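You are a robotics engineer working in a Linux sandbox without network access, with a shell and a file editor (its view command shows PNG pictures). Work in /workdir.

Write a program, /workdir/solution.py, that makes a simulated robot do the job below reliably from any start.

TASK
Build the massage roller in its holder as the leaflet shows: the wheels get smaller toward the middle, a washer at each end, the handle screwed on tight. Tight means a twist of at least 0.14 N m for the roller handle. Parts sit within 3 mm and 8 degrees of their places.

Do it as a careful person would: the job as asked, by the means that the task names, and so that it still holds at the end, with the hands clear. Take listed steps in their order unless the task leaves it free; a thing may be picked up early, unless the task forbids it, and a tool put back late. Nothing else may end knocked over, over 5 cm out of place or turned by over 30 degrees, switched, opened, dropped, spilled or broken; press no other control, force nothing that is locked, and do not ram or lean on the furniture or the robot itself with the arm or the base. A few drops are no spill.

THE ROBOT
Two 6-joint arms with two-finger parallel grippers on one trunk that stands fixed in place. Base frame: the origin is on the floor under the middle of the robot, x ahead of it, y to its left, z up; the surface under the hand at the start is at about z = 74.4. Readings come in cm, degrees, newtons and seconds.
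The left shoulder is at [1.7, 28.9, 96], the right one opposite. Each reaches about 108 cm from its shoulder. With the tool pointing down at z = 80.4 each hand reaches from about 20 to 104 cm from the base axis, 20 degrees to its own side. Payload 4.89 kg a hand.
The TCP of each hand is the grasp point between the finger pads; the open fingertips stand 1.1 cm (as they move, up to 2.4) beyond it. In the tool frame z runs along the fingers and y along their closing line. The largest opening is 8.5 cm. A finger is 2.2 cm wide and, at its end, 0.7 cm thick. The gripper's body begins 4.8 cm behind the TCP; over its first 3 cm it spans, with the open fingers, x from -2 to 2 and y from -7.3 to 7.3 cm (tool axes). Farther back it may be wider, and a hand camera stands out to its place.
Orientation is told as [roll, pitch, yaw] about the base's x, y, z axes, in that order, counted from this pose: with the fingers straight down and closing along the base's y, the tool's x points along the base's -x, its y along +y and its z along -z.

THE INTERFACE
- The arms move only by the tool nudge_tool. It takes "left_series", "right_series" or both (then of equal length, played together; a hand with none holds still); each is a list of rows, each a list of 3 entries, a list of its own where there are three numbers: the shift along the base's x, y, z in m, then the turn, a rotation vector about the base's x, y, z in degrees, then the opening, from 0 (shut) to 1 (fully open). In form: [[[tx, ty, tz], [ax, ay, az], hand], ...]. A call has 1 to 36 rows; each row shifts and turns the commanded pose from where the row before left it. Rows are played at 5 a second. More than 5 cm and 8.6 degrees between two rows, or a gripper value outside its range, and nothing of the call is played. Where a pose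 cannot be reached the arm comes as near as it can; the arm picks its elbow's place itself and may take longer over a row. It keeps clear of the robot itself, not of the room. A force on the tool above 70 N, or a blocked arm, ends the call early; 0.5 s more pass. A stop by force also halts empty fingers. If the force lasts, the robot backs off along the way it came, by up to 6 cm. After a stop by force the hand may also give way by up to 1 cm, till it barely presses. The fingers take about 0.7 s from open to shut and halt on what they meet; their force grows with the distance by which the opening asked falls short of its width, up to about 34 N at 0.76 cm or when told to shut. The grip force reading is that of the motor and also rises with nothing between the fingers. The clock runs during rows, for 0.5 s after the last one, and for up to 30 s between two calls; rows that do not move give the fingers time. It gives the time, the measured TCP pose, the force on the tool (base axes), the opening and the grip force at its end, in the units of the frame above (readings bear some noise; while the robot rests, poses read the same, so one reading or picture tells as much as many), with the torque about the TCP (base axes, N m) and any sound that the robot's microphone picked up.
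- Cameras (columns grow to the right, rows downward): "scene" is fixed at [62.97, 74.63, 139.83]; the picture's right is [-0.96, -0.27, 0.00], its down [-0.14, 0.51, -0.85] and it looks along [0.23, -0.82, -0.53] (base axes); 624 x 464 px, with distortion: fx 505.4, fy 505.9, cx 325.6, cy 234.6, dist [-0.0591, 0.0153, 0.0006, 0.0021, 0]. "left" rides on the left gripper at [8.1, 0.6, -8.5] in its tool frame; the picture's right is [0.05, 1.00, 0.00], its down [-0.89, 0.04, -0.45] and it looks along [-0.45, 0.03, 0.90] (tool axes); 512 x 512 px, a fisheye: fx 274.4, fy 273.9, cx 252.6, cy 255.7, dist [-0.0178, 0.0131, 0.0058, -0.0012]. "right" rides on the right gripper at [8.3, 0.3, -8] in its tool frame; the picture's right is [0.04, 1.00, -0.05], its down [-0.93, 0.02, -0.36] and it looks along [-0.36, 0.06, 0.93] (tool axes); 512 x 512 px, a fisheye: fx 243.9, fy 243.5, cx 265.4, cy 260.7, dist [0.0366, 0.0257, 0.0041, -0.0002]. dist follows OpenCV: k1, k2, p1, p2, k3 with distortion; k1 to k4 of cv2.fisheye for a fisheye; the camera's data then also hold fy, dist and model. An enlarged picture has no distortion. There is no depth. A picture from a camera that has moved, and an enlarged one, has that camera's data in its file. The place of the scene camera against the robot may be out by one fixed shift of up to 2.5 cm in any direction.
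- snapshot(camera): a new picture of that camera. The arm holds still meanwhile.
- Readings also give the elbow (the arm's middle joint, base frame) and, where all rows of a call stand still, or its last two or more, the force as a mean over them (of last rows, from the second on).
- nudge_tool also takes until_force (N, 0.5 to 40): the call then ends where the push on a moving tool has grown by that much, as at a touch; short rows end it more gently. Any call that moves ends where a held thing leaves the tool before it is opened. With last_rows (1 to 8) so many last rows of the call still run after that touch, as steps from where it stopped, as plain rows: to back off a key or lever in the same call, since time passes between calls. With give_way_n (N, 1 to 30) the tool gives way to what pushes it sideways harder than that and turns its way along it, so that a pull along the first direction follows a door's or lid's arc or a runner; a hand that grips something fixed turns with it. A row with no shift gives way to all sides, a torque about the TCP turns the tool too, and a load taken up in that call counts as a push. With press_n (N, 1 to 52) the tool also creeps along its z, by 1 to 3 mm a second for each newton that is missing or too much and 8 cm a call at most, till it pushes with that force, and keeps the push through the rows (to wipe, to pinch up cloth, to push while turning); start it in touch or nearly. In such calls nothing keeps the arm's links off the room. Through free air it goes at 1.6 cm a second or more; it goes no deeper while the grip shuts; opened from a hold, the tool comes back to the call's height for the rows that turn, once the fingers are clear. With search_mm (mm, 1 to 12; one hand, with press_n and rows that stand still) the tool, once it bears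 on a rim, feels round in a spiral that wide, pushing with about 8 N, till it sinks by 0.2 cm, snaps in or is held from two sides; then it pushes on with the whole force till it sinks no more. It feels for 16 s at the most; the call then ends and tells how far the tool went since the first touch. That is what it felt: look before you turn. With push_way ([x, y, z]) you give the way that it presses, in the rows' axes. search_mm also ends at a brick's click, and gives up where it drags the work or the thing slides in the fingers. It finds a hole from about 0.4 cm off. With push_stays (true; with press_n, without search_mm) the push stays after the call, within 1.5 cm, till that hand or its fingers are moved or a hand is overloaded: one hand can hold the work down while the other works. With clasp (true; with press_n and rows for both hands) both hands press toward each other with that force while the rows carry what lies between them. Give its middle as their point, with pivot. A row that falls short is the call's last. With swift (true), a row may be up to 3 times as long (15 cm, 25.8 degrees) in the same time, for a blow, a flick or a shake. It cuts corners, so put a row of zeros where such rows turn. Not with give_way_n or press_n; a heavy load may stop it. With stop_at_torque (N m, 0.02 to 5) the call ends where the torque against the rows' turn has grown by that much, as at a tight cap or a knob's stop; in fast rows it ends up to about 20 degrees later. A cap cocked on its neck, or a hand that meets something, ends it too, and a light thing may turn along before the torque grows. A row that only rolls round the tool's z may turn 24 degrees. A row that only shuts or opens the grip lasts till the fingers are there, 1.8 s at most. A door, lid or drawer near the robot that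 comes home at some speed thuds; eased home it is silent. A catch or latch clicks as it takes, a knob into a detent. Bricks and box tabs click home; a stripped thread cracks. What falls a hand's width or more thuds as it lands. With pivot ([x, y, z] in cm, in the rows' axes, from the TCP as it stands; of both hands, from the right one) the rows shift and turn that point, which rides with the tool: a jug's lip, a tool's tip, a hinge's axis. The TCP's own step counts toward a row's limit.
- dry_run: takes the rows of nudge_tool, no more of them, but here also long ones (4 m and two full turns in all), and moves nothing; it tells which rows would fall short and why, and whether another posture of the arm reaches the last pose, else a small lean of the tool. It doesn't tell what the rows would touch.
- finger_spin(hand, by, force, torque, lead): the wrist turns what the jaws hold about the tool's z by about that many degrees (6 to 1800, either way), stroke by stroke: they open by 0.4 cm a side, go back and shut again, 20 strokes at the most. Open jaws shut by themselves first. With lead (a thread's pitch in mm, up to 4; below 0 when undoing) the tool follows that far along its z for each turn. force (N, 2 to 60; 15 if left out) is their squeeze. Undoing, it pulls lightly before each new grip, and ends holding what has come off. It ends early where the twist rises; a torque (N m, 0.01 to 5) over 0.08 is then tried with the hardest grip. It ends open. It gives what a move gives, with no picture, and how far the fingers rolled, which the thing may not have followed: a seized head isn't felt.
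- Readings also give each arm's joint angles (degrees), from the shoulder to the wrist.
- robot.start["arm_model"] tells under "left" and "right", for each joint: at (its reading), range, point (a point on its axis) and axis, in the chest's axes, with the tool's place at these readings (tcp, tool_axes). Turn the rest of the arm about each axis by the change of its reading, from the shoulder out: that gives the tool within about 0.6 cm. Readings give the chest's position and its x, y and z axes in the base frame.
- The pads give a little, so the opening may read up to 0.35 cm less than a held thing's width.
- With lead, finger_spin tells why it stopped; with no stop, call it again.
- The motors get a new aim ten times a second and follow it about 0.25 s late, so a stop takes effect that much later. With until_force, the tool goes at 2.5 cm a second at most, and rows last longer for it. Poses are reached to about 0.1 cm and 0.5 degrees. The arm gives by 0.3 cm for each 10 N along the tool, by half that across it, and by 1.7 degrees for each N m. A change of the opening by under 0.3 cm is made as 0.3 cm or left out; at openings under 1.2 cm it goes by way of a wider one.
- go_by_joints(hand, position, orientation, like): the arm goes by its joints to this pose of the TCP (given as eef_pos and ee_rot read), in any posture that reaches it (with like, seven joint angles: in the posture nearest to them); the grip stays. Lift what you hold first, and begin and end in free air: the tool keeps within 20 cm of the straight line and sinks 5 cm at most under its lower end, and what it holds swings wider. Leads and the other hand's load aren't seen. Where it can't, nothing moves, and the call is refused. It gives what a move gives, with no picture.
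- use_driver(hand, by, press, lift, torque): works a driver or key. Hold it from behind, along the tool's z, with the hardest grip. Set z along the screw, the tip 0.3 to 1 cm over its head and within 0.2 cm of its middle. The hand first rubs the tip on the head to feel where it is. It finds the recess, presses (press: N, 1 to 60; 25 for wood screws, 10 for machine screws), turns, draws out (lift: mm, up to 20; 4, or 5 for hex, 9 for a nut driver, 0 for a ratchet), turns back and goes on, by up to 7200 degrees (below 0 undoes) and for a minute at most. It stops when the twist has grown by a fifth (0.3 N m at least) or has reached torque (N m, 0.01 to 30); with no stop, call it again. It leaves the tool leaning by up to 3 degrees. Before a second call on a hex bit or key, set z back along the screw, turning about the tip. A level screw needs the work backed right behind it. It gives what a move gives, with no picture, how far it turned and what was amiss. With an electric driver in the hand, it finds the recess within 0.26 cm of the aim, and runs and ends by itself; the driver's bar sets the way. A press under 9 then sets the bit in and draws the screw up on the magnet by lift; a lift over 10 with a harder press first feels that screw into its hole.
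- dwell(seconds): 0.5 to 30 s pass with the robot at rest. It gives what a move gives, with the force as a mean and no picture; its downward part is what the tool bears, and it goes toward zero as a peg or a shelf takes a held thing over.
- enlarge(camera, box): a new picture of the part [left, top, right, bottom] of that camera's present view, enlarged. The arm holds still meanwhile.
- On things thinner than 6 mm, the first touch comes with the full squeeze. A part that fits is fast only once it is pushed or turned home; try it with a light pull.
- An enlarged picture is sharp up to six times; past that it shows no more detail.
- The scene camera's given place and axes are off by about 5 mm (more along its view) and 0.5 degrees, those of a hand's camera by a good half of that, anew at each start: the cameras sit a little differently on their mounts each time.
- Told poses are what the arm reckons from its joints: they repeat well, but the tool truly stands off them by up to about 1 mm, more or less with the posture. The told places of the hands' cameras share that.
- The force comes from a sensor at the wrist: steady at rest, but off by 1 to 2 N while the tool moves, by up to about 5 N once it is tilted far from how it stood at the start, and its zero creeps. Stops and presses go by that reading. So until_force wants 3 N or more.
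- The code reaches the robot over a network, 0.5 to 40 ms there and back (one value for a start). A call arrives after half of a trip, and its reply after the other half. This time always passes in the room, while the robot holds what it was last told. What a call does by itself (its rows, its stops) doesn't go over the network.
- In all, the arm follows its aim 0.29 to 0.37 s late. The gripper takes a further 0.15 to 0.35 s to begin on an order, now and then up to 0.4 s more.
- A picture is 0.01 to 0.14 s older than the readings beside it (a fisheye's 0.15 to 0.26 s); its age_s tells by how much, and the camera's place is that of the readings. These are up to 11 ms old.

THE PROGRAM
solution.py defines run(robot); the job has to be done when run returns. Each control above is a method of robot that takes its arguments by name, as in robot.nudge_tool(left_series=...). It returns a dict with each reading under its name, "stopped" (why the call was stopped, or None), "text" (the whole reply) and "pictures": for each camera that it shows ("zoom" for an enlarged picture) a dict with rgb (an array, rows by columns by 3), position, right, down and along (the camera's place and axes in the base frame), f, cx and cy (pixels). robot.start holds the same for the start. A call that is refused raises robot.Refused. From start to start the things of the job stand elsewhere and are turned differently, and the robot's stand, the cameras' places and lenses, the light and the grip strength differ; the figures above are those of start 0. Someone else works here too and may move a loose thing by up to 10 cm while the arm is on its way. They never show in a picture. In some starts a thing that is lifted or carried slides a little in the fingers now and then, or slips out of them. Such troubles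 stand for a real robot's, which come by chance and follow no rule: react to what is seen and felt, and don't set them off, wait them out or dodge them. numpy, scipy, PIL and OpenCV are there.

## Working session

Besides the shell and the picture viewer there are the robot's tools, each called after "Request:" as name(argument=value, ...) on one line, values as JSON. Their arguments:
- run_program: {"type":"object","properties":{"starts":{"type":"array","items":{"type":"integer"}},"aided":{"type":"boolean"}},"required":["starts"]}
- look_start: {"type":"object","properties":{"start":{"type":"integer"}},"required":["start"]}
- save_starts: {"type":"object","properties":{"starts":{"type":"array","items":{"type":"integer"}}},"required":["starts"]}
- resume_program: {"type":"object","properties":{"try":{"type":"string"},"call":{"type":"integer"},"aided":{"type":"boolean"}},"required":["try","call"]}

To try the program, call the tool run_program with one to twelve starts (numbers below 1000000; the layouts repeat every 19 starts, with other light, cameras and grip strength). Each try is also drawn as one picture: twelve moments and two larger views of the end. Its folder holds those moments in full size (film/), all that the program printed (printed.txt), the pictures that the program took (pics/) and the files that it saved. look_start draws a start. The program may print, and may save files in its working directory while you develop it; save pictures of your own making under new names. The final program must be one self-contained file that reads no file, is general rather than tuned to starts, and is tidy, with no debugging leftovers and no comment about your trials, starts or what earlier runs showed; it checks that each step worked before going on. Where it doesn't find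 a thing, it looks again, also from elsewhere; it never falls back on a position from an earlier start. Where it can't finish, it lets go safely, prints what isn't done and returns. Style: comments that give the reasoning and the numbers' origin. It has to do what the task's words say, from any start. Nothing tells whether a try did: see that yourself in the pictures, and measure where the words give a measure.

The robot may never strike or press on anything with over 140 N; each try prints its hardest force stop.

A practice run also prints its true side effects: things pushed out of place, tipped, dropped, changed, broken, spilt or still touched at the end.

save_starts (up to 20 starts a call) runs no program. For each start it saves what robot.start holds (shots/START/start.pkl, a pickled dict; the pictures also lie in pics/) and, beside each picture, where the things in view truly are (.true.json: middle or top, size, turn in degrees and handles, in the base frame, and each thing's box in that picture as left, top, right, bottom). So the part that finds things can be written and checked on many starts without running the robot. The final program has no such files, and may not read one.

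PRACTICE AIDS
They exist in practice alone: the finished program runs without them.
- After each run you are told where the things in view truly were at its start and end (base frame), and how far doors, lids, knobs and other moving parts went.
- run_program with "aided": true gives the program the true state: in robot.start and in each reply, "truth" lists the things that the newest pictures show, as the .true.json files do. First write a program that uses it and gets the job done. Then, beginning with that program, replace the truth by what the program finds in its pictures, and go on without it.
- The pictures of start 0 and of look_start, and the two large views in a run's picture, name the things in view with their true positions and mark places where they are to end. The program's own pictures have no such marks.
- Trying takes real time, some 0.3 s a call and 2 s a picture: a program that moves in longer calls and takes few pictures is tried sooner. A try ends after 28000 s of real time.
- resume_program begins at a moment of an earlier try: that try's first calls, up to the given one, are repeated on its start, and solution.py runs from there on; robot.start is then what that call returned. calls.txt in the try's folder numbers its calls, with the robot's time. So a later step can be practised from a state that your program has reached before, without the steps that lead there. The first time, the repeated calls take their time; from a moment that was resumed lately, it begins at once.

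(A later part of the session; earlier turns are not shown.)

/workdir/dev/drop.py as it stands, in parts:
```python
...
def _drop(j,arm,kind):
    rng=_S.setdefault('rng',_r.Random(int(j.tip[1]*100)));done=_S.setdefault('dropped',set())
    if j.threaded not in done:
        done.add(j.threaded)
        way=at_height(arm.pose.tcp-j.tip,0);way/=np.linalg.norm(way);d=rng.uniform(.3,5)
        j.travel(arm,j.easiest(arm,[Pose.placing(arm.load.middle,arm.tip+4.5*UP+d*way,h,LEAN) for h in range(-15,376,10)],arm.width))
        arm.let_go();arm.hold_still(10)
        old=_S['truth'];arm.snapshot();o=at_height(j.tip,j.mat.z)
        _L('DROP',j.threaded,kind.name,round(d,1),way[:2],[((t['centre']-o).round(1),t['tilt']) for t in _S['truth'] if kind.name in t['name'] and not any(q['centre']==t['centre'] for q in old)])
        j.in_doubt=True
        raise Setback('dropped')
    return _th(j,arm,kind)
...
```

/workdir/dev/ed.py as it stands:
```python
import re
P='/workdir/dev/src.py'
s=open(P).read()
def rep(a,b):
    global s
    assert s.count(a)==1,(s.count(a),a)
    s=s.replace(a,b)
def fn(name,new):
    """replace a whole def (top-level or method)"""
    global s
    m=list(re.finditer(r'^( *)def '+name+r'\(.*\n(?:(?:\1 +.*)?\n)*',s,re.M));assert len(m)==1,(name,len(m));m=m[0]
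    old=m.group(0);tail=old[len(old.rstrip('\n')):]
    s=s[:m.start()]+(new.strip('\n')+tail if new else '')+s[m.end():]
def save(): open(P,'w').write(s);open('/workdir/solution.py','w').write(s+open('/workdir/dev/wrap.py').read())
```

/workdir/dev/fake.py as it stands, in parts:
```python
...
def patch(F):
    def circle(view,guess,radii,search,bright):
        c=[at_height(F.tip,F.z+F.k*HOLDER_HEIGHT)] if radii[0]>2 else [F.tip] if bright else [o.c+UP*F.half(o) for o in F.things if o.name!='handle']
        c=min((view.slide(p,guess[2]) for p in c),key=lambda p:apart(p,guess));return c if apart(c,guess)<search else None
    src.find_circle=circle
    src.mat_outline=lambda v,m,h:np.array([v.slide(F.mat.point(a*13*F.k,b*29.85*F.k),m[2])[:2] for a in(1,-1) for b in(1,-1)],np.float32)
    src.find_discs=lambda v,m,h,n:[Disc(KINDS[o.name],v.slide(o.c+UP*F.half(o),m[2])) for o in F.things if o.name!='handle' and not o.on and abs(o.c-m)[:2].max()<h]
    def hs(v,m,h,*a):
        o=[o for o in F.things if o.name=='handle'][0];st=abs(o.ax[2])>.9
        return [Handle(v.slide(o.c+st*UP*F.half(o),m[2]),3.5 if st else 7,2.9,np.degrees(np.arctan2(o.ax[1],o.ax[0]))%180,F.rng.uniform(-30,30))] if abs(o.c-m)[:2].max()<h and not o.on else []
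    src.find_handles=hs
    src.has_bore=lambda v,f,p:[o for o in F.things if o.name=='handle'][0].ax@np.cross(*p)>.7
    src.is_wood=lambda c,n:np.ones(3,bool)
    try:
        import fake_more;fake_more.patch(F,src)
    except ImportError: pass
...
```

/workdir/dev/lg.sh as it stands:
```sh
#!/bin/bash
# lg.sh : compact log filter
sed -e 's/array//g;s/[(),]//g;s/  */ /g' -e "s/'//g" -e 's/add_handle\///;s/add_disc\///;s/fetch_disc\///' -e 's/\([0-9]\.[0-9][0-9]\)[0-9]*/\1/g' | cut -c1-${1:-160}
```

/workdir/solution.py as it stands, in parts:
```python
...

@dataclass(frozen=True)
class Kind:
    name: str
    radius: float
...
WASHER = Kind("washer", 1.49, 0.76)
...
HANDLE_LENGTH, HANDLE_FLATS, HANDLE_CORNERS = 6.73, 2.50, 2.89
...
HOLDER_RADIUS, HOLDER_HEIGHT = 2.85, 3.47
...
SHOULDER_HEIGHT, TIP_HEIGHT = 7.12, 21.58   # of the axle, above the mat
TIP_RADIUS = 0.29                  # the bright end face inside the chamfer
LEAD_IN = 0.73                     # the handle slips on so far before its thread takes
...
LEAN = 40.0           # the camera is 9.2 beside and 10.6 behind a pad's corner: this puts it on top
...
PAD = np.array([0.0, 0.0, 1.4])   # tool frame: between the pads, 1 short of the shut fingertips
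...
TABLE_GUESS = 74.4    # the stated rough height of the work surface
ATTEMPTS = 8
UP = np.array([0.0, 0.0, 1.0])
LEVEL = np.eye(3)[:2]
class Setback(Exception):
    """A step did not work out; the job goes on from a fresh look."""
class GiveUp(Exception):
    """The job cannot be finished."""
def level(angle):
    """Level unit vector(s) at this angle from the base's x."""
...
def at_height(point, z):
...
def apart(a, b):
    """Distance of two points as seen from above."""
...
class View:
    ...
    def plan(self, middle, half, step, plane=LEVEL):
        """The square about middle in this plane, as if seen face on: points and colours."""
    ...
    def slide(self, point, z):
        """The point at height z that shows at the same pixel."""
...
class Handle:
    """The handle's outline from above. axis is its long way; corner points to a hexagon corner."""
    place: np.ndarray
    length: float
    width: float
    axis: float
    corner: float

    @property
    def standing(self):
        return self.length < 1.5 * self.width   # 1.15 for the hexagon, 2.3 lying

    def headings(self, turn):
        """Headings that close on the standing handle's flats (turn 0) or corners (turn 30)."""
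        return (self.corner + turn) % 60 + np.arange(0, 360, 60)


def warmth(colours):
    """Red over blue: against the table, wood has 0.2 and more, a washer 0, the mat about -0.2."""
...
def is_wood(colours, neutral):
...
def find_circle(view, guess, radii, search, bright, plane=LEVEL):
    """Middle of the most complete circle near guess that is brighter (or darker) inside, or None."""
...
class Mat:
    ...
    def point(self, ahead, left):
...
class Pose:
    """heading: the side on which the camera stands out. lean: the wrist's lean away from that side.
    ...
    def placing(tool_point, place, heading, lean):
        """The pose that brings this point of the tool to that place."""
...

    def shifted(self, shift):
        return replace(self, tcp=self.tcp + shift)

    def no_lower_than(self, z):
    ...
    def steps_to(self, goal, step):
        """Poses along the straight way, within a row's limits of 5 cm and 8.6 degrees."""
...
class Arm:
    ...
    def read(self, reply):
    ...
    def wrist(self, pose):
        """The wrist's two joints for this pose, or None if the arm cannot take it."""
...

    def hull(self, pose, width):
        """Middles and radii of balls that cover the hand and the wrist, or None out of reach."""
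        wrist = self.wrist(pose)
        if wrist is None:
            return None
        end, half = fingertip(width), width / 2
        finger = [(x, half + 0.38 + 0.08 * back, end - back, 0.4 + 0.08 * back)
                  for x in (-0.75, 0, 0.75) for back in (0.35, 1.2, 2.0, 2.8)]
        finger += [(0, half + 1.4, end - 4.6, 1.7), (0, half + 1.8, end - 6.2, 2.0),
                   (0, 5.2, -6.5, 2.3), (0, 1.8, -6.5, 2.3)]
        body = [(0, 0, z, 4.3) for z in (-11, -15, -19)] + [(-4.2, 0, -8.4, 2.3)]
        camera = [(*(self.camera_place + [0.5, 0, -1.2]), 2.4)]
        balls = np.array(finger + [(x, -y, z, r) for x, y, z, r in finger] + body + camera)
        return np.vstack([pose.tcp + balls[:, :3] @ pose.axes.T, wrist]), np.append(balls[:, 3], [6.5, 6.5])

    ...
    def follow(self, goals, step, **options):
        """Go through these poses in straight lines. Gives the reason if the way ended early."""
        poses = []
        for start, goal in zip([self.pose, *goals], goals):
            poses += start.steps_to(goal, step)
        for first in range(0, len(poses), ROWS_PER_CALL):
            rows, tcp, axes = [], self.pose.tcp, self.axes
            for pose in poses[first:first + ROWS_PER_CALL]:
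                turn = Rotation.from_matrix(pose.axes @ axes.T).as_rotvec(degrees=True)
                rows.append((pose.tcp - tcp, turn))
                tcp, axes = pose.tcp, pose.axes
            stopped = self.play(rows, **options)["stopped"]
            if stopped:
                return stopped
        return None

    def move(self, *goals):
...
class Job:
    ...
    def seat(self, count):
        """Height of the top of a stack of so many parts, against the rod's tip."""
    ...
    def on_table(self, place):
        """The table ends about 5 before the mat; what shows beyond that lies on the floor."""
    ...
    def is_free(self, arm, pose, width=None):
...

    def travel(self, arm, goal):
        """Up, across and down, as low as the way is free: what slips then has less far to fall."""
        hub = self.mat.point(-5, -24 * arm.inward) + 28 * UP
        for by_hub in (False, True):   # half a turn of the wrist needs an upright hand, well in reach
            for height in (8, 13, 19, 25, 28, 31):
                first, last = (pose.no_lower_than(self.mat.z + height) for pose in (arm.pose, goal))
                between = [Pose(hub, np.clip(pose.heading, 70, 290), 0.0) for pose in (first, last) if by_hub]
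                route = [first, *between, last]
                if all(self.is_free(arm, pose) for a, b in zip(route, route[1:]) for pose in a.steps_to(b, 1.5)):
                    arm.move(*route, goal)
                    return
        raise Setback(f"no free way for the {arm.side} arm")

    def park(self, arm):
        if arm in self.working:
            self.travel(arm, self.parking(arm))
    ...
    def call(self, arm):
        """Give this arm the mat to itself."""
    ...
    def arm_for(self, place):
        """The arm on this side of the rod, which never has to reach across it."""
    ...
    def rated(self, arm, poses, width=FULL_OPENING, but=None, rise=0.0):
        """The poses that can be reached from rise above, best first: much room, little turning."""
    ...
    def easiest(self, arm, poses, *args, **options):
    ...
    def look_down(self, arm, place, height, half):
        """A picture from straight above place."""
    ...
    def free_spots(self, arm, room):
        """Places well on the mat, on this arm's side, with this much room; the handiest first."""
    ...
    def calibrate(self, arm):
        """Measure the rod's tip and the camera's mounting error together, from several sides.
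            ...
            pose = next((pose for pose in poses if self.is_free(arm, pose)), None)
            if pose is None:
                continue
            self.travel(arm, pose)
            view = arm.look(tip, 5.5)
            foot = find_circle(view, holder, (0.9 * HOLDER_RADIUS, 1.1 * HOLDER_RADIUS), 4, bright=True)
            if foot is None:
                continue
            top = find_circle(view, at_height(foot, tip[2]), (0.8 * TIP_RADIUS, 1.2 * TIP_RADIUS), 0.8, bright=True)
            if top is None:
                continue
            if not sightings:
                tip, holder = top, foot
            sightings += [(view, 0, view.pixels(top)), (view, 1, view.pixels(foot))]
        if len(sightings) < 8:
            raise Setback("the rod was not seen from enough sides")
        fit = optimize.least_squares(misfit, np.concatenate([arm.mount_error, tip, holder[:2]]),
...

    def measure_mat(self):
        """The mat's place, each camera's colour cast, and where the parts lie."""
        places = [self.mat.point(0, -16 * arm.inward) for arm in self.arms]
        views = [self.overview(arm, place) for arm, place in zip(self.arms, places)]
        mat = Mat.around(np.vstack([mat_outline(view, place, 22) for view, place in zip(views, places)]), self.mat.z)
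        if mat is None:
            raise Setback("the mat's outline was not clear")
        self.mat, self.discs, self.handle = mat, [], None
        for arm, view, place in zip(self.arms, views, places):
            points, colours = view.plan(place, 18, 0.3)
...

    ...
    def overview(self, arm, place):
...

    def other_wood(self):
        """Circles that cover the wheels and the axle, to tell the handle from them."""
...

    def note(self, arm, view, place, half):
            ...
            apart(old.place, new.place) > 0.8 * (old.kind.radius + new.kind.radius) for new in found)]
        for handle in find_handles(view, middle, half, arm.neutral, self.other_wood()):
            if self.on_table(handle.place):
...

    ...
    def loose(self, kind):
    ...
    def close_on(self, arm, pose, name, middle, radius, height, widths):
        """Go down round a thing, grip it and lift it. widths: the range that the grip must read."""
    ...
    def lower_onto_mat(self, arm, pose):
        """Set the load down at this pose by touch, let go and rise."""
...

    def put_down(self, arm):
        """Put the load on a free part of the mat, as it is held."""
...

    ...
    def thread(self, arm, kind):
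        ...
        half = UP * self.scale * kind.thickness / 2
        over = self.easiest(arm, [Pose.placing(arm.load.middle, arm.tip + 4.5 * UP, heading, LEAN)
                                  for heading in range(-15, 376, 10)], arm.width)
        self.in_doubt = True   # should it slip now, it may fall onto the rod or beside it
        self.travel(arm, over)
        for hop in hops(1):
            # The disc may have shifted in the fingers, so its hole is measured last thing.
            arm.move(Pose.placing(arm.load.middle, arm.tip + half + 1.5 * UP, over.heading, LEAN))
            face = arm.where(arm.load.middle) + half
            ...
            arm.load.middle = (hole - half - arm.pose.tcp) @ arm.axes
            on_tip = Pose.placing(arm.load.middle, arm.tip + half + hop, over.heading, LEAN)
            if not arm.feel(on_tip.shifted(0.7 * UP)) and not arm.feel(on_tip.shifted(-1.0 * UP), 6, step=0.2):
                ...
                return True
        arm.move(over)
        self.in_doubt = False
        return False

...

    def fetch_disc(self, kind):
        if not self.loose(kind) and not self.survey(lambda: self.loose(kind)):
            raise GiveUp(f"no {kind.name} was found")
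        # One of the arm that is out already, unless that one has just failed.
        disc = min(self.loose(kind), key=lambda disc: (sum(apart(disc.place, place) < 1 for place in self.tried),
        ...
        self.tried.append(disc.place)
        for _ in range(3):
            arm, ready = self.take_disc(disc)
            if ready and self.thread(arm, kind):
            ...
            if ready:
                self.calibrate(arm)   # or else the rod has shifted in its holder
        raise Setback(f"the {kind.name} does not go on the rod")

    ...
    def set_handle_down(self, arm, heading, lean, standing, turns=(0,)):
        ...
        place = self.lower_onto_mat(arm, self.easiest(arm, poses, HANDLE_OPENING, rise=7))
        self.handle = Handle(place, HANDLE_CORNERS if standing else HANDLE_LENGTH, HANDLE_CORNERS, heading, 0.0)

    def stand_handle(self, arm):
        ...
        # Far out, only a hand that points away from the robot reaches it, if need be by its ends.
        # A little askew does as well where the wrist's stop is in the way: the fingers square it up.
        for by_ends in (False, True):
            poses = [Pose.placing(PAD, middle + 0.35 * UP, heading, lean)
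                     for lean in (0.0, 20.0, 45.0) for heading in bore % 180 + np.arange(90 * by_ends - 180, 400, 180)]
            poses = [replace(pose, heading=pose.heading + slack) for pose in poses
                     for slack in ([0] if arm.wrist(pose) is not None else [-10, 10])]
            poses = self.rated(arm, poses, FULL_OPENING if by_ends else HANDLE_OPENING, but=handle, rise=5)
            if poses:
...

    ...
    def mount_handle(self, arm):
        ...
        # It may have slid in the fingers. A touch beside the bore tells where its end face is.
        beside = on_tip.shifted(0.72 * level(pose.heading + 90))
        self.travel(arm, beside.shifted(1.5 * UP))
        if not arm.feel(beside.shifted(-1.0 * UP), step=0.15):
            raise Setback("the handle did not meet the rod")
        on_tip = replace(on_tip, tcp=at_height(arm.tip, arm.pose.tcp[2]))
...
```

Request:
run_program(starts=[3,4,6,7], aided=true)

```text
start 3: the program ran to its end; ended at 671 s after 406 calls; force stops 0; side effects: roller wide on the floor; picture: runs/014_start3/film.png
truly, at the start (base frame, cm): end washer middle [92.6, 4.7, 75.3], turned 54.0 degrees; large toothed wheel middle [67.7, -34.7, 75.6], turned -40.0 degrees; large smooth wheel middle [69.5, 8.8, 75.6], turned -95.0 degrees; small toothed wheel middle [78.1, -32.7, 75.6], turned -41.0 degrees; small smooth wheel middle [75.3, 0.3, 75.6], turned 74.0 degrees; small smooth wheel middle [69.4, -25.6, 75.6], turned -53.0 degrees; small toothed wheel middle [78.8, 12.0, 75.6], turned 113.0 degrees; large smooth wheel middle [82.6, 5.5, 75.6], turned -22.0 degrees; large toothed wheel middle [80.9, -24.1, 75.6], turned 20.0 degrees; end washer middle [89.9, -29.7, 75.3], turned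 -153.0 degrees; roller handle middle [89.0, -34.6, 76.2], turned -7.0 degrees; roller axle middle [81.9, -10.6, 86.1], turned -93.0 degrees
truly, at the end (base frame, cm): large toothed wheel middle [81.9, -10.7, 83.7], turned -34.0 degrees; large smooth wheel middle [30.9, 39.5, 2.5], turned 145.0 degrees; small toothed wheel middle [78.1, -32.7, 75.6], turned -41.0 degrees; small smooth wheel middle [76.8, -11.2, 76.7], turned -119.0 degrees; small smooth wheel middle [81.9, -10.6, 88.1], turned -50.0 degrees; small toothed wheel middle [81.9, -10.7, 86.6], turned 122.0 degrees; large smooth wheel middle [81.9, -10.7, 85.1], turned -22.0 degrees; large toothed wheel middle [79.9, -23.4, 75.6], turned -15.0 degrees; end washer middle [70.5, -17.8, 76.3], turned 158.0 degrees; roller handle middle [89.2, -34.6, 76.2], turned -6.0 degrees
Stopped: no small smooth wheel was found.
Not done: small smooth wheel, small toothed wheel, large smo

start 4: the program ran to its end; ended at 795 s after 481 calls; force stops 0; side effects: roller large on the floor; roller small on the floor; picture: runs/014_start4/film.png
truly, at the start (base frame, cm): end washer middle [87.1, 11.6, 75.0], turned -66.0 degrees; large toothed wheel middle [69.5, 19.4, 75.4], turned -12.0 degrees; large smooth wheel middle [68.9, -19.3, 75.4], turned 45.0 degrees; small toothed wheel middle [78.2, -22.8, 75.4], turned 46.0 degrees; small smooth wheel middle [69.8, -8.5, 75.4], turned 125.0 degrees; small smooth wheel middle [81.5, 21.2, 75.4], turned 100.0 degrees; small toothed wheel middle [71.7, 8.1, 75.4], turned 121.0 degrees; large smooth wheel middle [81.0, -10.9, 75.4], turned 1.0 degrees; large toothed wheel middle [81.7, 14.1, 75.4], turned -81.0 degrees; end washer middle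 [91.6, -17.8, 74.3], turned -118.0 degrees; roller handle middle [86.6, -22.9, 75.9], turned -79.0 degrees; roller axle middle [81.0, -1.8, 85.4], turned -94.0 degrees; roller work board middle [78.2, -1.6, 76.0], turned -94.0 degrees
truly, at the end (base frame, cm): end washer middle [87.1, 11.6, 75.0], turned -66.0 degrees; large smooth wheel middle [92.3, -25.2, 74.6], turned 102.0 degrees; small toothed wheel middle [3.3, -32.9, 0.6], turned 44.0 degrees; small smooth wheel middle [81.0, -1.8, 88.7], turned -49.0 degrees; small smooth wheel middle [81.1, -1.8, 87.3], turned -141.0 degrees; small toothed wheel middle [81.0, -1.8, 85.9], turned 124.0 degrees; large smooth wheel middle [81.0, -1.7, 84.5], turned 5.0 degrees; large toothed wheel middle [81.1, -1.8, 83.0], turned -65.0 degrees; roller handle middle [86.6, -22.9, 75.9], turned -76.0 degrees
Stopped: no small toothed wheel was found.
Not done: small toothed wheel, large smooth wheel, large too

start 6: the program ran to its end; ended at 737 s after 456 calls; force stops 0; side effects: roller large was dropped, not set down; picture: runs/014_start6/film.png
truly, at the start (base frame, cm): end washer middle [87.8, 9.5, 76.1], turned 43.0 degrees; large toothed wheel middle [69.0, -32.9, 76.4], turned -86.0 degrees; large smooth wheel middle [66.2, 14.1, 76.4], turned 86.0 degrees; small toothed wheel middle [69.6, -15.2, 76.4], turned -66.0 degrees; small smooth wheel middle [66.7, 3.3, 76.4], turned -85.0 degrees; small smooth wheel middle [79.8, -29.2, 76.4], turned 155.0 degrees; small toothed wheel middle [77.2, 18.8, 76.4], turned 24.0 degrees; large smooth wheel middle [77.9, -21.5, 76.4], turned 109.0 degrees; large toothed wheel middle [76.3, 11.4, 76.4], turned -151.0 degrees; end washer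 middle [91.7, -15.5, 76.1], turned 151.0 degrees; roller handle middle [86.3, -26.2, 77.0], turned 98.0 degrees
truly, at the end (base frame, cm): large toothed wheel middle [80.8, -4.9, 84.3], turned -82.0 degrees; large smooth wheel middle [66.2, 14.1, 76.4], turned 86.0 degrees; small toothed wheel middle [78.4, -8.5, 77.7], turned -64.0 degrees; small smooth wheel middle [73.9, -3.6, 77.5], turned 103.0 degrees; small smooth wheel middle [80.7, -4.8, 88.7], turned 158.0 degrees; small toothed wheel middle [80.8, -4.9, 87.2], turned 23.0 degrees; large smooth wheel middle [80.8, -4.9, 85.8], turned -111.0 degrees; large toothed wheel middle [80.5, 0.0, 78.2], turned -156.0 degrees; end washer middle [106.8, -25.1, 75.3], turned -22.0 degrees; roller handle middle [86.3, -26.2, 77.0], turned 98.0 degrees
Stopped: no small smooth wheel was found.
Not done: small smooth wheel, small toothed wheel, large smo

start 7: the program ran to its end; ended at 736 s after 438 calls; force stops 0; side effects: roller narrow on the floor; picture: runs/014_start7/film.png
truly, at the start (base frame, cm): end washer middle [87.7, 17.9, 74.1], turned -91.0 degrees; large toothed wheel middle [67.0, 23.3, 74.5], turned -35.0 degrees; large smooth wheel middle [68.4, -20.0, 74.5], turned 46.0 degrees; small toothed wheel middle [65.1, 8.9, 74.5], turned 35.0 degrees; small smooth wheel middle [68.5, -13.2, 74.5], turned 116.0 degrees; small smooth wheel middle [78.7, 25.5, 74.5], turned 111.0 degrees; small toothed wheel middle [77.8, -18.4, 74.5], turned -18.0 degrees; large smooth wheel middle [72.3, 18.5, 74.5], turned 96.0 degrees; large toothed wheel middle [78.5, -8.3, 74.5], turned 140.0 degrees; end washer middle [86.2, -8.4, 74.1], turned 124.0 degrees; roller handle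 middle [91.8, -20.0, 75.0], turned 4.0 degrees; roller axle middle [79.5, 1.8, 84.7], turned -85.0 degrees; roller work board middle [76.6, 1.6, 75.1], turned -85.0 degrees
truly, at the end (base frame, cm): end washer middle [87.7, 17.9, 74.1], turned -91.0 degrees; large toothed wheel middle [79.5, 1.8, 82.3], turned -25.0 degrees; large smooth wheel middle [68.4, -20.0, 74.5], turned 46.0 degrees; small toothed wheel middle [79.5, 1.9, 85.2], turned -21.0 degrees; small smooth wheel middle [-29.9, -52.0, -0.3], turned -85.0 degrees; small smooth wheel middle [79.5, 1.8, 86.6], turned 131.0 degrees; small toothed wheel middle [77.8, -18.4, 74.5], turned -18.0 degrees; large smooth wheel middle [79.6, 1.8, 83.8], turned 111.0 degrees; large toothed wheel middle [63.8, -11.7, 74.3], turned 145.0 degrees; roller handle middle [91.8, -20.0, 75.0], turned 3.0 degrees
Stopped: no small smooth wheel was found.
Not done: small smooth wheel, small toothed wheel, large smo
```

```bash
cd /workdir && for s in 3 4 6 7; do echo == $s; grep -E '^(DROP|PRINT)' runs/014_start$s/log.txt | grep -v 'dropped\.\|not on the rod' | dev/lg.sh 120 | uniq -c; done
```

```text
== 3
      1 DROP 0 washer 1.7 [-0.77 -0.63] [[-11.4 -7.2 1.4] 90]
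      1 DROP 1 large toothed wheel 0.9 [-0.08 -1. ] [[ -2. -12.8 0.7] 0]
      1 DROP 2 large smooth wheel 4.4 [-0.54 0.84] [[-51. 50.1 -72.4] 90]
      1 DROP 3 small toothed wheel 2.9 [-0.16 0.99] [[-1.7 11.4 0.7] 0]
      1 DROP 4 small smooth wheel 2.6 [-0.54 0.84] [[-5.1 -0.6 1.8] 90]
== 4
      1 DROP 0 washer 4.8 [ 0.52 -0.85] [[ 2.8 -4.5 0.3] 180]
      1 DROP 1 large toothed wheel 4.8 [-0.48 0.88] [[-9.5 6.9 1.7] 24]
      1 DROP 2 large smooth wheel 4.5 [-0.57 -0.82] [[ 11.3 -23.4 -0.1] 180]
      1 DROP 3 small toothed wheel 3.3 [-0.13 -0.99] [[-77.7 -31.1 -74.1] 0]
      1 DROP 4 small smooth wheel 3.8 [0. 1.] [[ 3.7 17.7 0.7] 180]
      1 DROP 5 small smooth wheel 1.9 [-0.85 -0.52] [[-8.7 -3.9 0.7] 0 [ 0.1 -0. 12.6] 180]
== 6
      1 DROP 0 washer 2.6 [ 0.68 -0.73] [[ 26. -20.2 -0.4] 180]
      1 PRINT Trying again: the washer slipped out of the fingers.
      1 DROP 1 large toothed wheel 2.2 [-0.28 0.96] [[-0.4 4.8 2.5] 90]
      1 DROP 2 large smooth wheel 4.2 [-0.19 -0.98] [[ -0.6 -32.9 -0. ] 180]
      1 DROP 3 small toothed wheel 3.2 [-0.74 -0.67] [[-2.4 -3.6 2. ] 90]
      1 PRINT Trying again: the small smooth wheel slipped out of the fingers.
      1 DROP 5 small smooth wheel 2.9 [-0.87 0.49] [[-6.9 1.3 1.8] 90]
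== 7
      1 DROP 0 washer 4.8 [ 0.5 -0.87] [[ 2. -3.8 0.3] 0]
      1 DROP 1 large toothed wheel 4.8 [-0.13 -0.99] [[-14.5 -14. 1.1] 148]
      1 DROP 2 large smooth wheel 4.5 [-0.41 0.91] [[-3.3 5.9 0.7] 0]
      1 DROP 3 small toothed wheel 3.3 [-0.89 0.45] [[-4.9 5.1 0.7] 0]
      1 DROP 4 small smooth wheel 3.8 [-0.05 1. ] [[0.3 7.1 0.7] 0]
      1 DROP 5 small smooth wheel 1.9 [-0.56 -0.83] [[-109.4 -53.8 -74.1] 180]
```

```bash
cd /workdir/dev
python - <<'E'
from ed import *
import ed
rep('''@dataclass
class Handle:
    """The handle's outline from above. axis is its long way; corner points to a hexagon corner."""''','''@dataclass
class Patch:
    """A thing's outline from above. axis is its long way; corner is that of a hexagon."""''')
rep("        return self.length < 1.5 * self.width   # 1.15 for the hexagon, 2.3 lying","        return self.length < 1.5 * self.width   # the handle has 1.15 standing and 2.3 lying")
rep("self.handle = Handle(place,","self.handle = Patch(place,")
fn('find_handles','''
def find_patches(view, points, mask, known):
    """The compact patches of a mask over a level plan, leaving out the known circles."""
    for place, radius in known:
        middle, rim = (view.slide(point, points[0, 0, 2]) for point in (place, place + radius * level(0)))
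        mask = mask & (np.linalg.norm(points - middle, axis=-1) > apart(middle, rim))
    brush = cv2.getStructuringElement(cv2.MORPH_ELLIPSE, (int(0.25 / apart(points[0, 0], points[0, 1])) * 2 + 1,) * 2)
    mask = cv2.morphologyEx(mask.astype(np.uint8), cv2.MORPH_OPEN, brush)
    found = []
    for contour in cv2.findContours(mask, cv2.RETR_EXTERNAL, cv2.CHAIN_APPROX_NONE)[0]:
        outline = points[contour[:, 0, 1], contour[:, 0, 0], :2].astype(np.float32)
        centre, (length, width), axis = cv2.minAreaRect(outline)
        if length < width:
            length, width, axis = width, length, axis + 90
        if cv2.contourArea(outline) > 0.62 * length * width:   # a hexagon fills 0.75, an ellipse 0.79
            spoke = (outline - centre) @ [1, 1j]
            corner = np.angle((spoke ** 6).sum(), deg=True) / 6
            found.append(Patch(at_height(centre, points[0, 0, 2]), length, width, axis, corner))
    return found


def find_handles(view, middle, half, neutral, known):
    """Patches of wood that may be the handle, likeliest first."""
    points, colours = view.plan(middle, half, half / 200)
    patches = find_patches(view, points, is_wood(ndimage.gaussian_filter(colours, (1, 1, 0)), neutral), known)
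    return sorted((patch for patch in patches if 2.3 < patch.width < 4.6 and patch.length < 9.5),
                  key=lambda patch: abs(patch.length - HANDLE_LENGTH) + 2 * abs(patch.width - HANDLE_CORNERS))
''')
fn('other_wood','''
    def known(self):
        """Level circles that cover the loose wheels, the holder and the stack."""
        heights = np.linspace(self.mat.z, self.tip[2] + self.seat(self.threaded + self.in_doubt), 20)
        return ([(at_height(self.tip, z), HOLDER_RADIUS + 0.3) for z in heights]
                + [(disc.place, disc.kind.radius + 0.5) for disc in self.discs if disc.kind is not WASHER])
''')
ed.s=ed.s.replace("self.other_wood()","self.known()")
fn('travel','''
    def travel(self, arm, goal):
        """Up, across and down, as low as the way is free. A load rises to a high goal only at the end."""
        hub = self.mat.point(-5, -24 * arm.inward) + 28 * UP
        target = replace(goal, tcp=at_height(goal.tcp, self.mat.z)) if arm.load else goal
        for by_hub in (False, True):   # half a turn of the wrist needs an upright hand, well in reach
            for height in (6.5, 8, 10, 13, 19, 25, 28, 31):
                first, last = (pose.no_lower_than(self.mat.z + height) for pose in (arm.pose, target))
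                between = [Pose(hub, np.clip(pose.heading, 70, 290), 0.0) for pose in (first, last) if by_hub]
                route = [first, *between, last, last.no_lower_than(goal.tcp[2])]
                if all(self.is_free(arm, pose) for a, b in zip(route, route[1:]) for pose in a.steps_to(b, 1.5)):
                    arm.move(*route, goal)
                    return
        raise Setback(f"no free way for the {arm.side} arm")
''')
rep('''            poses += start.steps_to(goal, step)
''','''            if goal is goals[-1] or not np.allclose(start.numbers, goal.numbers):
                poses += start.steps_to(goal, step)
''')
rep('''    def shifted(self, shift):''','''    @property
    def numbers(self):
        return [*self.tcp, self.heading, self.lean]

    def shifted(self, shift):''')
rep('''        over = self.easiest(arm, [Pose.placing(arm.load.middle, arm.tip + 4.5 * UP, heading, LEAN)
                                  for heading in range(-15, 376, 10)], arm.width)
        self.in_doubt = True   # should it slip now, it may fall onto the rod or beside it
        self.travel(arm, over)
''','''        above = arm.tip + half + 1.5 * UP
        # It goes up beside the stack, not over it: what falls on the stack tumbles and rolls away.
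        aside = HOLDER_RADIUS + arm.load.radius + 1.2
        beside = self.easiest(arm, [Pose.placing(arm.load.middle, above - aside * level(heading), heading, LEAN)
                                    for heading in range(-15, 376, 10)], arm.width)
        self.travel(arm, beside)
        self.in_doubt = True   # should it slip now, it may fall onto the rod or beside it
''')
rep("arm.move(Pose.placing(arm.load.middle, arm.tip + half + 1.5 * UP, over.heading, LEAN))","arm.move(Pose.placing(arm.load.middle, above, beside.heading, LEAN))")
rep("arm.tip + half + hop, over.heading, LEAN)","arm.tip + half + hop, beside.heading, LEAN)")
rep("        arm.move(over)\n","        arm.move(arm.pose.no_lower_than(beside.tcp[2] + 1), beside)\n")
rep('''        beside = on_tip.shifted(0.72 * level(pose.heading + 90))
        self.travel(arm, beside.shifted(1.5 * UP))
''','''        beside = on_tip.shifted(0.72 * level(pose.heading + 90))
        self.travel(arm, beside.shifted(1.5 * UP + 8.5 * level(pose.heading)))
        arm.move(beside.shifted(1.5 * UP))
''')
rep('''                self.calibrate(arm)   # or else the rod has shifted in its holder
''','''                self.sight_tip(arm)   # or else the rod has shifted in its holder
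''')
rep('''    def measure_mat(self):''','''    def sight_tip(self, arm):
        tip = find_circle(self.look_down(arm, arm.tip, 18, 2.5), arm.tip, TIP_RADII, 1.5, bright=True)
        if tip is None:
            raise Setback("the rod's tip was not seen")
        self.tip = arm.tip = tip

    def measure_mat(self):''')
rep("(0.8 * TIP_RADIUS, 1.2 * TIP_RADIUS)","TIP_RADII")
rep("TIP_RADIUS = 0.29                  # the bright end face inside the chamfer","TIP_RADII = (0.23, 0.35)           # spans the rod's bright end face inside its chamfer")
rep('''            raise GiveUp(f"no {kind.name} was found")
''','''            self.lay_flat(kind)
            raise Setback(f"the {kind.name} stood on edge")
''')
rep('''    def fetch_disc(self, kind):''','''    def find_strays(self, arm, view, place, half, kind):
        """Patches as long as such a disc is wide. One that stands on edge shows no hole from above."""
        points, colours = view.plan(at_height(place, self.mat.z + kind.radius), half, half / 200)
        colours = ndimage.gaussian_filter(colours, (1, 1, 0))
        mask = is_wood(colours, arm.neutral)
        if kind is WASHER:   # as pale as the table, so it shows only against the mat
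            mask = ~mask & (warmth(colours) > arm.neutral - 0.12) & (colours[..., 0] > np.log(100))
        return [patch for patch in find_patches(view, points, mask, self.known())
                if abs(patch.length - 2 * self.scale * kind.radius) < 0.8 and self.on_table(patch.place)]

    def lay_flat(self, kind):
        """Find a disc that stands or leans on its edge, and set it down at a slant, so that it lies flat."""
        strays = []
        for arm in self.arms:
            place = self.mat.point(0, -16 * arm.inward)
            strays += self.find_strays(arm, self.overview(arm, place), place, 22, kind)
        if not strays:
            raise GiveUp(f"no {kind.name} was found")
        place = self.choose(strays).place
        arm = self.call(self.arm_for(place))
        strays = self.find_strays(arm, self.look_down(arm, place, 38, 6), place, 6, kind)
        if not strays:
            raise Setback(f"that was no {kind.name}")
        stray = min(strays, key=lambda stray: apart(stray.place, place))
        if self.handle and apart(self.handle.place, stray.place) < 2.5:
            self.handle = None   # it was mistaken for the handle
        # Its long way from above is its level diameter. Gripped by that, it can be tipped by the
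        # hand's lean; gripped by its faces, it can at least be brought to where there is room.
        radius = self.scale * kind.radius
        for across, width in ((90, stray.length + 1.2), (0, stray.width + 1.5)):
            headings = (stray.axis + across) % 180 + np.array([0, 180, 360, -180])
            poses = [Pose.placing(PAD, at_height(stray.place, self.mat.z + 1.7), heading, lean)
                     for heading in headings for lean in (LEAN, 55.0, 20.0, 0.0)]
            poses = self.rated(arm, arm.askew(poses), width, rise=7)
            if poses:
                arm.opening = width
                self.travel(arm, poses[0].shifted(7 * UP))
                self.close_on(arm, poses[0], kind.name, stray.place, radius, radius, (0.4, width - 0.5))
                self.put_down(arm, lean=0.0 if poses[0].lean > 30 else 60.0)
                return
        raise Setback(f"the {kind.name} stands where the hand has no room")

    def choose(self, things):
        """One that has failed least often, and if possible of the arm that is out already."""
        thing = min(things, key=lambda thing: (sum(apart(thing.place, place) < 1 for place in self.tried),
                                               self.arm_for(thing.place) not in self.working))
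        self.tried.append(thing.place)
        return thing

    def fetch_disc(self, kind):''')
i=ed.s.index("        # One of the arm that is out already, unless");j=ed.s.index("        for _ in range(3):\n            arm, ready")
ed.s=ed.s[:i]+"        disc = self.choose(self.loose(kind))\n"+ed.s[j:]
rep('''    def hull(self, pose, width):''','''    def askew(self, grasps):
        """These grasps, a little turned where the wrist's stop is in the way: the fingers square things up."""
        return [replace(pose, heading=pose.heading + turn) for pose in grasps
                for turn in ([-10, 10] if self.wrist(pose) is None else [0])]

    def hull(self, pose, width):''')
rep('''            poses = [replace(pose, heading=pose.heading + slack) for pose in poses
                     for slack in ([0] if arm.wrist(pose) is not None else [-10, 10])]
            poses = self.rated(arm, poses, FULL''','''            poses = self.rated(arm, arm.askew(poses), FULL''')
rep("        # A little askew does as well where the wrist's stop is in the way: the fingers square it up.\n","")
fn('put_down','''
    def put_down(self, arm, lean=None):
        """Put the load on a free part of the mat, as it is held unless a lean is given."""
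        load, lean = arm.load, arm.pose.lean if lean is None else lean
        poses = [Pose.placing(load.middle, spot + UP * load.height, heading, lean)
                 for spot in (self.free_spots(arm, load.radius + 2.5) + self.free_spots(arm, load.radius + 0.5))[:16]
                 for heading in (arm.pose.heading, arm.easy_heading, arm.inward_heading)]
        return self.lower_onto_mat(arm, self.easiest(arm, poses, load.width + 2, rise=7))
''')
rep("ATTEMPTS = 8\n","ATTEMPTS = 10\n")
save()
f=open('fake.py').read().replace("Handle(v.slide","Patch(v.slide");open('fake.py','w').write(f)
f=open('drop.py').read().replace("j.travel(arm,j.easiest(arm,[Pose.placing(arm.load.middle,arm.tip+4.5*UP+d*way,h,LEAN) for h in range(-15,376,10)],arm.width))",
"p=j.easiest(arm,[Pose.placing(arm.load.middle,arm.tip+2.2*UP-7*level(h),h,LEAN) for h in range(-15,376,10)],arm.width);way=-level(p.heading);j.travel(arm,p);arm.move(p.shifted((d-7)*way))").replace("if j.threaded not in done:","if j.threaded not in done and j.threaded>4:")
open('drop.py','w').write(f)
E
export OMP_NUM_THREADS=1; python fake.py 0 60; cat drop.py >> ../solution.py
```

```text
47 runs 0 fail; calls [307. 334. 376.] cpu 2.6183156967163086
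```

Request:
run_program(starts=[3,4,6,7,10,12], aided=true)

```text
start 3: the program ran to its end; ended at 1019 s after 694 calls; force stops 0; side effects: none; picture: runs/015_start3/film.png
truly, at the start (base frame, cm): end washer middle [92.6, 4.7, 75.3], turned 54.0 degrees; large toothed wheel middle [67.7, -34.7, 75.6], turned -40.0 degrees; large smooth wheel middle [69.5, 8.8, 75.6], turned -95.0 degrees; small toothed wheel middle [78.1, -32.7, 75.6], turned -41.0 degrees; small smooth wheel middle [75.3, 0.3, 75.6], turned 74.0 degrees; small smooth wheel middle [69.4, -25.6, 75.6], turned -53.0 degrees; small toothed wheel middle [78.8, 12.0, 75.6], turned 113.0 degrees; large smooth wheel middle [82.6, 5.5, 75.6], turned -22.0 degrees; large toothed wheel middle [80.9, -24.1, 75.6], turned 20.0 degrees; end washer middle [89.9, -29.7, 75.3], turned -153.0 degrees; roller handle middle [89.0, -34.6, 76.2], turned -7.0 degrees; roller axle middle [81.9, -10.6, 86.1], turned -93.0 degrees
truly, at the end (base frame, cm): end washer middle [80.4, -9.2, 95.0], turned 59.0 degrees; large toothed wheel middle [81.9, -10.6, 83.7], turned -32.0 degrees; large smooth wheel middle [81.9, -10.6, 85.1], turned -92.0 degrees; small toothed wheel middle [81.9, -10.6, 86.6], turned 113.0 degrees; large toothed wheel middle [81.9, -10.6, 93.9], turned 23.0 degrees; roller handle middle [70.5, -22.0, 78.3], turned -81.0 degrees
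Stopped: a step failed again and again.
Not done: handle screwed on tight.

start 4: the program ran to its end; ended at 475 s after 304 calls; force stops 0; side effects: roller small was dropped, not set down; picture: runs/015_start4/film.png
truly, at the start (base frame, cm): end washer middle [87.1, 11.6, 75.0], turned -66.0 degrees; large toothed wheel middle [69.5, 19.4, 75.4], turned -12.0 degrees; large smooth wheel middle [68.9, -19.3, 75.4], turned 45.0 degrees; small toothed wheel middle [78.2, -22.8, 75.4], turned 46.0 degrees; small smooth wheel middle [69.8, -8.5, 75.4], turned 125.0 degrees; small smooth wheel middle [81.5, 21.2, 75.4], turned 100.0 degrees; small toothed wheel middle [71.7, 8.1, 75.4], turned 121.0 degrees; large smooth wheel middle [81.0, -10.9, 75.4], turned 1.0 degrees; large toothed wheel middle [81.7, 14.1, 75.4], turned -81.0 degrees; end washer middle [91.6, -17.8, 74.3], turned -118.0 degrees; roller handle middle [86.6, -22.9, 75.9], turned -79.0 degrees; roller axle middle [81.0, -1.8, 85.4], turned -94.0 degrees; roller work board middle [78.2, -1.6, 76.0], turned -94.0 degrees
truly, at the end (base frame, cm): end washer middle [87.1, 11.6, 75.0], turned -66.0 degrees; large toothed wheel middle [81.0, -1.8, 83.0], turned -14.0 degrees; large smooth wheel middle [81.0, -1.8, 84.5], turned 47.0 degrees; small toothed wheel middle [81.0, -1.8, 85.9], turned 49.0 degrees; small smooth wheel middle [81.0, -1.8, 87.3], turned 127.0 degrees; small smooth wheel middle [81.0, -1.8, 88.7], turned -77.0 degrees; small toothed wheel middle [78.8, 1.7, 76.6], turned 69.0 degrees; large smooth wheel middle [81.0, -10.9, 75.4], turned 1.0 degrees; large toothed wheel middle [81.7, 14.1, 75.4], turned -81.0 degrees; roller handle middle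 [86.6, -22.9, 75.9], turned -75.0 degrees
Stopped: no small toothed wheel was found.
Not done: small toothed wheel, large smooth wheel, large too

start 6: the program ran to its end; ended at 472 s after 302 calls; force stops 0; side effects: roller narrow on the floor; roller wide was dropped, not set down; picture: runs/015_start6/film.png
truly, at the start (base frame, cm): end washer middle [87.8, 9.5, 76.1], turned 43.0 degrees; large toothed wheel middle [69.0, -32.9, 76.4], turned -86.0 degrees; large smooth wheel middle [66.2, 14.1, 76.4], turned 86.0 degrees; small toothed wheel middle [69.6, -15.2, 76.4], turned -66.0 degrees; small smooth wheel middle [66.7, 3.3, 76.4], turned -85.0 degrees; small smooth wheel middle [79.8, -29.2, 76.4], turned 155.0 degrees; small toothed wheel middle [77.2, 18.8, 76.4], turned 24.0 degrees; large smooth wheel middle [77.9, -21.5, 76.4], turned 109.0 degrees; large toothed wheel middle [76.3, 11.4, 76.4], turned -151.0 degrees; end washer middle [91.7, -15.5, 76.1], turned 151.0 degrees; roller handle middle [86.3, -26.2, 77.0], turned 98.0 degrees
truly, at the end (base frame, cm): end washer middle [87.8, 9.5, 76.1], turned 43.0 degrees; large toothed wheel middle [80.7, -5.0, 84.3], turned -77.0 degrees; large smooth wheel middle [80.7, -5.0, 85.8], turned 89.0 degrees; small toothed wheel middle [69.6, -15.4, 76.4], turned -71.0 degrees; small smooth wheel middle [80.7, -4.9, 88.7], turned -82.0 degrees; small smooth wheel middle [15.4, 8.2, 3.6], turned 129.0 degrees; small toothed wheel middle [80.7, -4.9, 87.2], turned 22.0 degrees; large smooth wheel middle [76.1, -9.5, 76.4], turned 113.0 degrees; large toothed wheel middle [76.3, 11.4, 76.4], turned -151.0 degrees; end washer middle [80.7, -4.9, 83.2], turned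 148.0 degrees; roller handle middle [86.3, -26.2, 77.0], turned 98.0 degrees
Stopped: no small smooth wheel was found.
Not done: small smooth wheel, small toothed wheel, large smo

start 7: the program ran to its end; ended at 1034 s after 685 calls; force stops 0; side effects: none; picture: runs/015_start7/film.png
truly, at the start (base frame, cm): end washer middle [87.7, 17.9, 74.1], turned -91.0 degrees; large toothed wheel middle [67.0, 23.3, 74.5], turned -35.0 degrees; large smooth wheel middle [68.4, -20.0, 74.5], turned 46.0 degrees; small toothed wheel middle [65.1, 8.9, 74.5], turned 35.0 degrees; small smooth wheel middle [68.5, -13.2, 74.5], turned 116.0 degrees; small smooth wheel middle [78.7, 25.5, 74.5], turned 111.0 degrees; small toothed wheel middle [77.8, -18.4, 74.5], turned -18.0 degrees; large smooth wheel middle [72.3, 18.5, 74.5], turned 96.0 degrees; large toothed wheel middle [78.5, -8.3, 74.5], turned 140.0 degrees; end washer middle [86.2, -8.4, 74.1], turned 124.0 degrees; roller handle middle [91.8, -20.0, 75.0], turned 4.0 degrees; roller axle middle [79.5, 1.8, 84.7], turned -85.0 degrees; roller work board middle [76.6, 1.6, 75.1], turned -85.0 degrees
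truly, at the end (base frame, cm): end washer middle [79.5, 1.8, 93.4], turned -43.0 degrees; large toothed wheel middle [79.5, 1.9, 92.3], turned -68.0 degrees; large smooth wheel middle [79.5, 1.8, 83.7], turned 51.0 degrees; small toothed wheel middle [79.5, 1.8, 89.5], turned 23.0 degrees; small smooth wheel middle [79.6, 1.8, 86.6], turned 112.0 degrees; small smooth wheel middle [79.6, 1.8, 88.0], turned 112.0 degrees; small toothed wheel middle [79.5, 1.8, 85.2], turned -22.0 degrees; large toothed wheel middle [79.6, 1.8, 82.3], turned 146.0 degrees; roller handle middle [91.8, -20.0, 75.0], turned 3.0 degrees
Stopped: a step failed again and again.
Not done: handle screwed on tight.

start 10: the program ran to its end; ended at 793 s after 524 calls; force stops 0; side effects: none; picture: runs/015_start10/film.png
truly, at the start (base frame, cm): end washer middle [85.9, 20.7, 75.8], turned -153.0 degrees; large toothed wheel middle [67.1, 24.1, 76.1], turned -113.0 degrees; large smooth wheel middle [77.8, -13.2, 76.1], turned -120.0 degrees; small toothed wheel middle [77.5, -23.1, 76.1], turned -42.0 degrees; small smooth wheel middle [80.3, 25.6, 76.1], turned 59.0 degrees; small smooth wheel middle [73.2, -4.0, 76.1], turned 37.0 degrees; small toothed wheel middle [69.3, 18.2, 76.1], turned -95.0 degrees; large smooth wheel middle [77.9, 18.3, 76.1], turned 175.0 degrees; large toothed wheel middle [70.3, -14.9, 76.1], turned -65.0 degrees; end washer middle [84.1, -7.8, 75.8], turned 6.0 degrees; roller handle middle [83.3, -18.7, 76.6], turned -147.0 degrees; roller axle middle [79.5, 2.9, 86.2], turned -91.0 degrees; roller work board middle [76.7, 3.0, 76.7], turned -91.0 degrees
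truly, at the end (base frame, cm): end washer middle [76.6, -39.8, 76.0], turned 124.0 degrees; large toothed wheel middle [79.5, 3.0, 93.7], turned 113.0 degrees; large smooth wheel middle [79.5, 2.9, 85.2], turned -113.0 degrees; small toothed wheel middle [79.6, 2.9, 86.6], turned -38.0 degrees; small smooth wheel middle [79.5, 2.9, 89.5], turned 68.0 degrees; small smooth wheel middle [79.5, 2.9, 88.1], turned 39.0 degrees; small toothed wheel middle [79.5, 2.9, 90.9], turned -104.0 degrees; large smooth wheel middle [79.5, 2.9, 92.3], turned -69.0 degrees; large toothed wheel middle [79.5, 2.9, 83.8], turned -69.0 degrees; roller handle middle [83.3, -18.7, 76.6], turned -146.0 degrees
Stopped: no washer was found.
Not done: washer, handle screwed on tight.

start 12: the program ran to its end; ended at 929 s after 515 calls; force stops 0; side effects: none; picture: runs/015_start12/film.png
truly, at the start (base frame, cm): end washer middle [85.6, 19.2, 76.2], turned 5.0 degrees; large toothed wheel middle [68.3, 27.4, 76.5], turned 89.0 degrees; large smooth wheel middle [69.3, -10.9, 76.5], turned 120.0 degrees; small toothed wheel middle [72.9, 20.5, 76.5], turned 161.0 degrees; small smooth wheel middle [70.0, 0.9, 76.5], turned 89.0 degrees; small smooth wheel middle [77.8, -11.2, 76.5], turned 87.0 degrees; small toothed wheel middle [78.4, 31.0, 76.5], turned 94.0 degrees; large smooth wheel middle [79.8, 21.0, 76.5], turned -84.0 degrees; large toothed wheel middle [77.6, -5.2, 76.5], turned 15.0 degrees; end washer middle [87.9, -6.7, 76.2], turned -59.0 degrees; roller handle middle [86.9, -14.6, 77.0], turned -43.0 degrees; roller axle middle [79.9, 8.9, 86.8], turned -84.0 degrees; roller work board middle [77.0, 8.6, 77.1], turned -84.0 degrees
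truly, at the end (base frame, cm): end washer middle [79.9, 8.9, 95.7], turned -74.0 degrees; large toothed wheel middle [79.9, 8.9, 94.6], turned 21.0 degrees; large smooth wheel middle [79.9, 8.9, 85.9], turned 121.0 degrees; small toothed wheel middle [79.9, 8.9, 87.4], turned 155.0 degrees; small smooth wheel middle [79.8, 8.9, 88.8], turned 91.0 degrees; small smooth wheel middle [79.9, 8.9, 90.2], turned 91.0 degrees; small toothed wheel middle [79.9, 8.9, 91.7], turned 31.0 degrees; large smooth wheel middle [79.9, 8.9, 93.2], turned -94.0 degrees; large toothed wheel middle [79.9, 8.9, 84.5], turned 18.0 degrees; roller handle middle [79.9, 8.9, 99.8], turned -40.0 degrees
The roller is built and its handle is tight.
```

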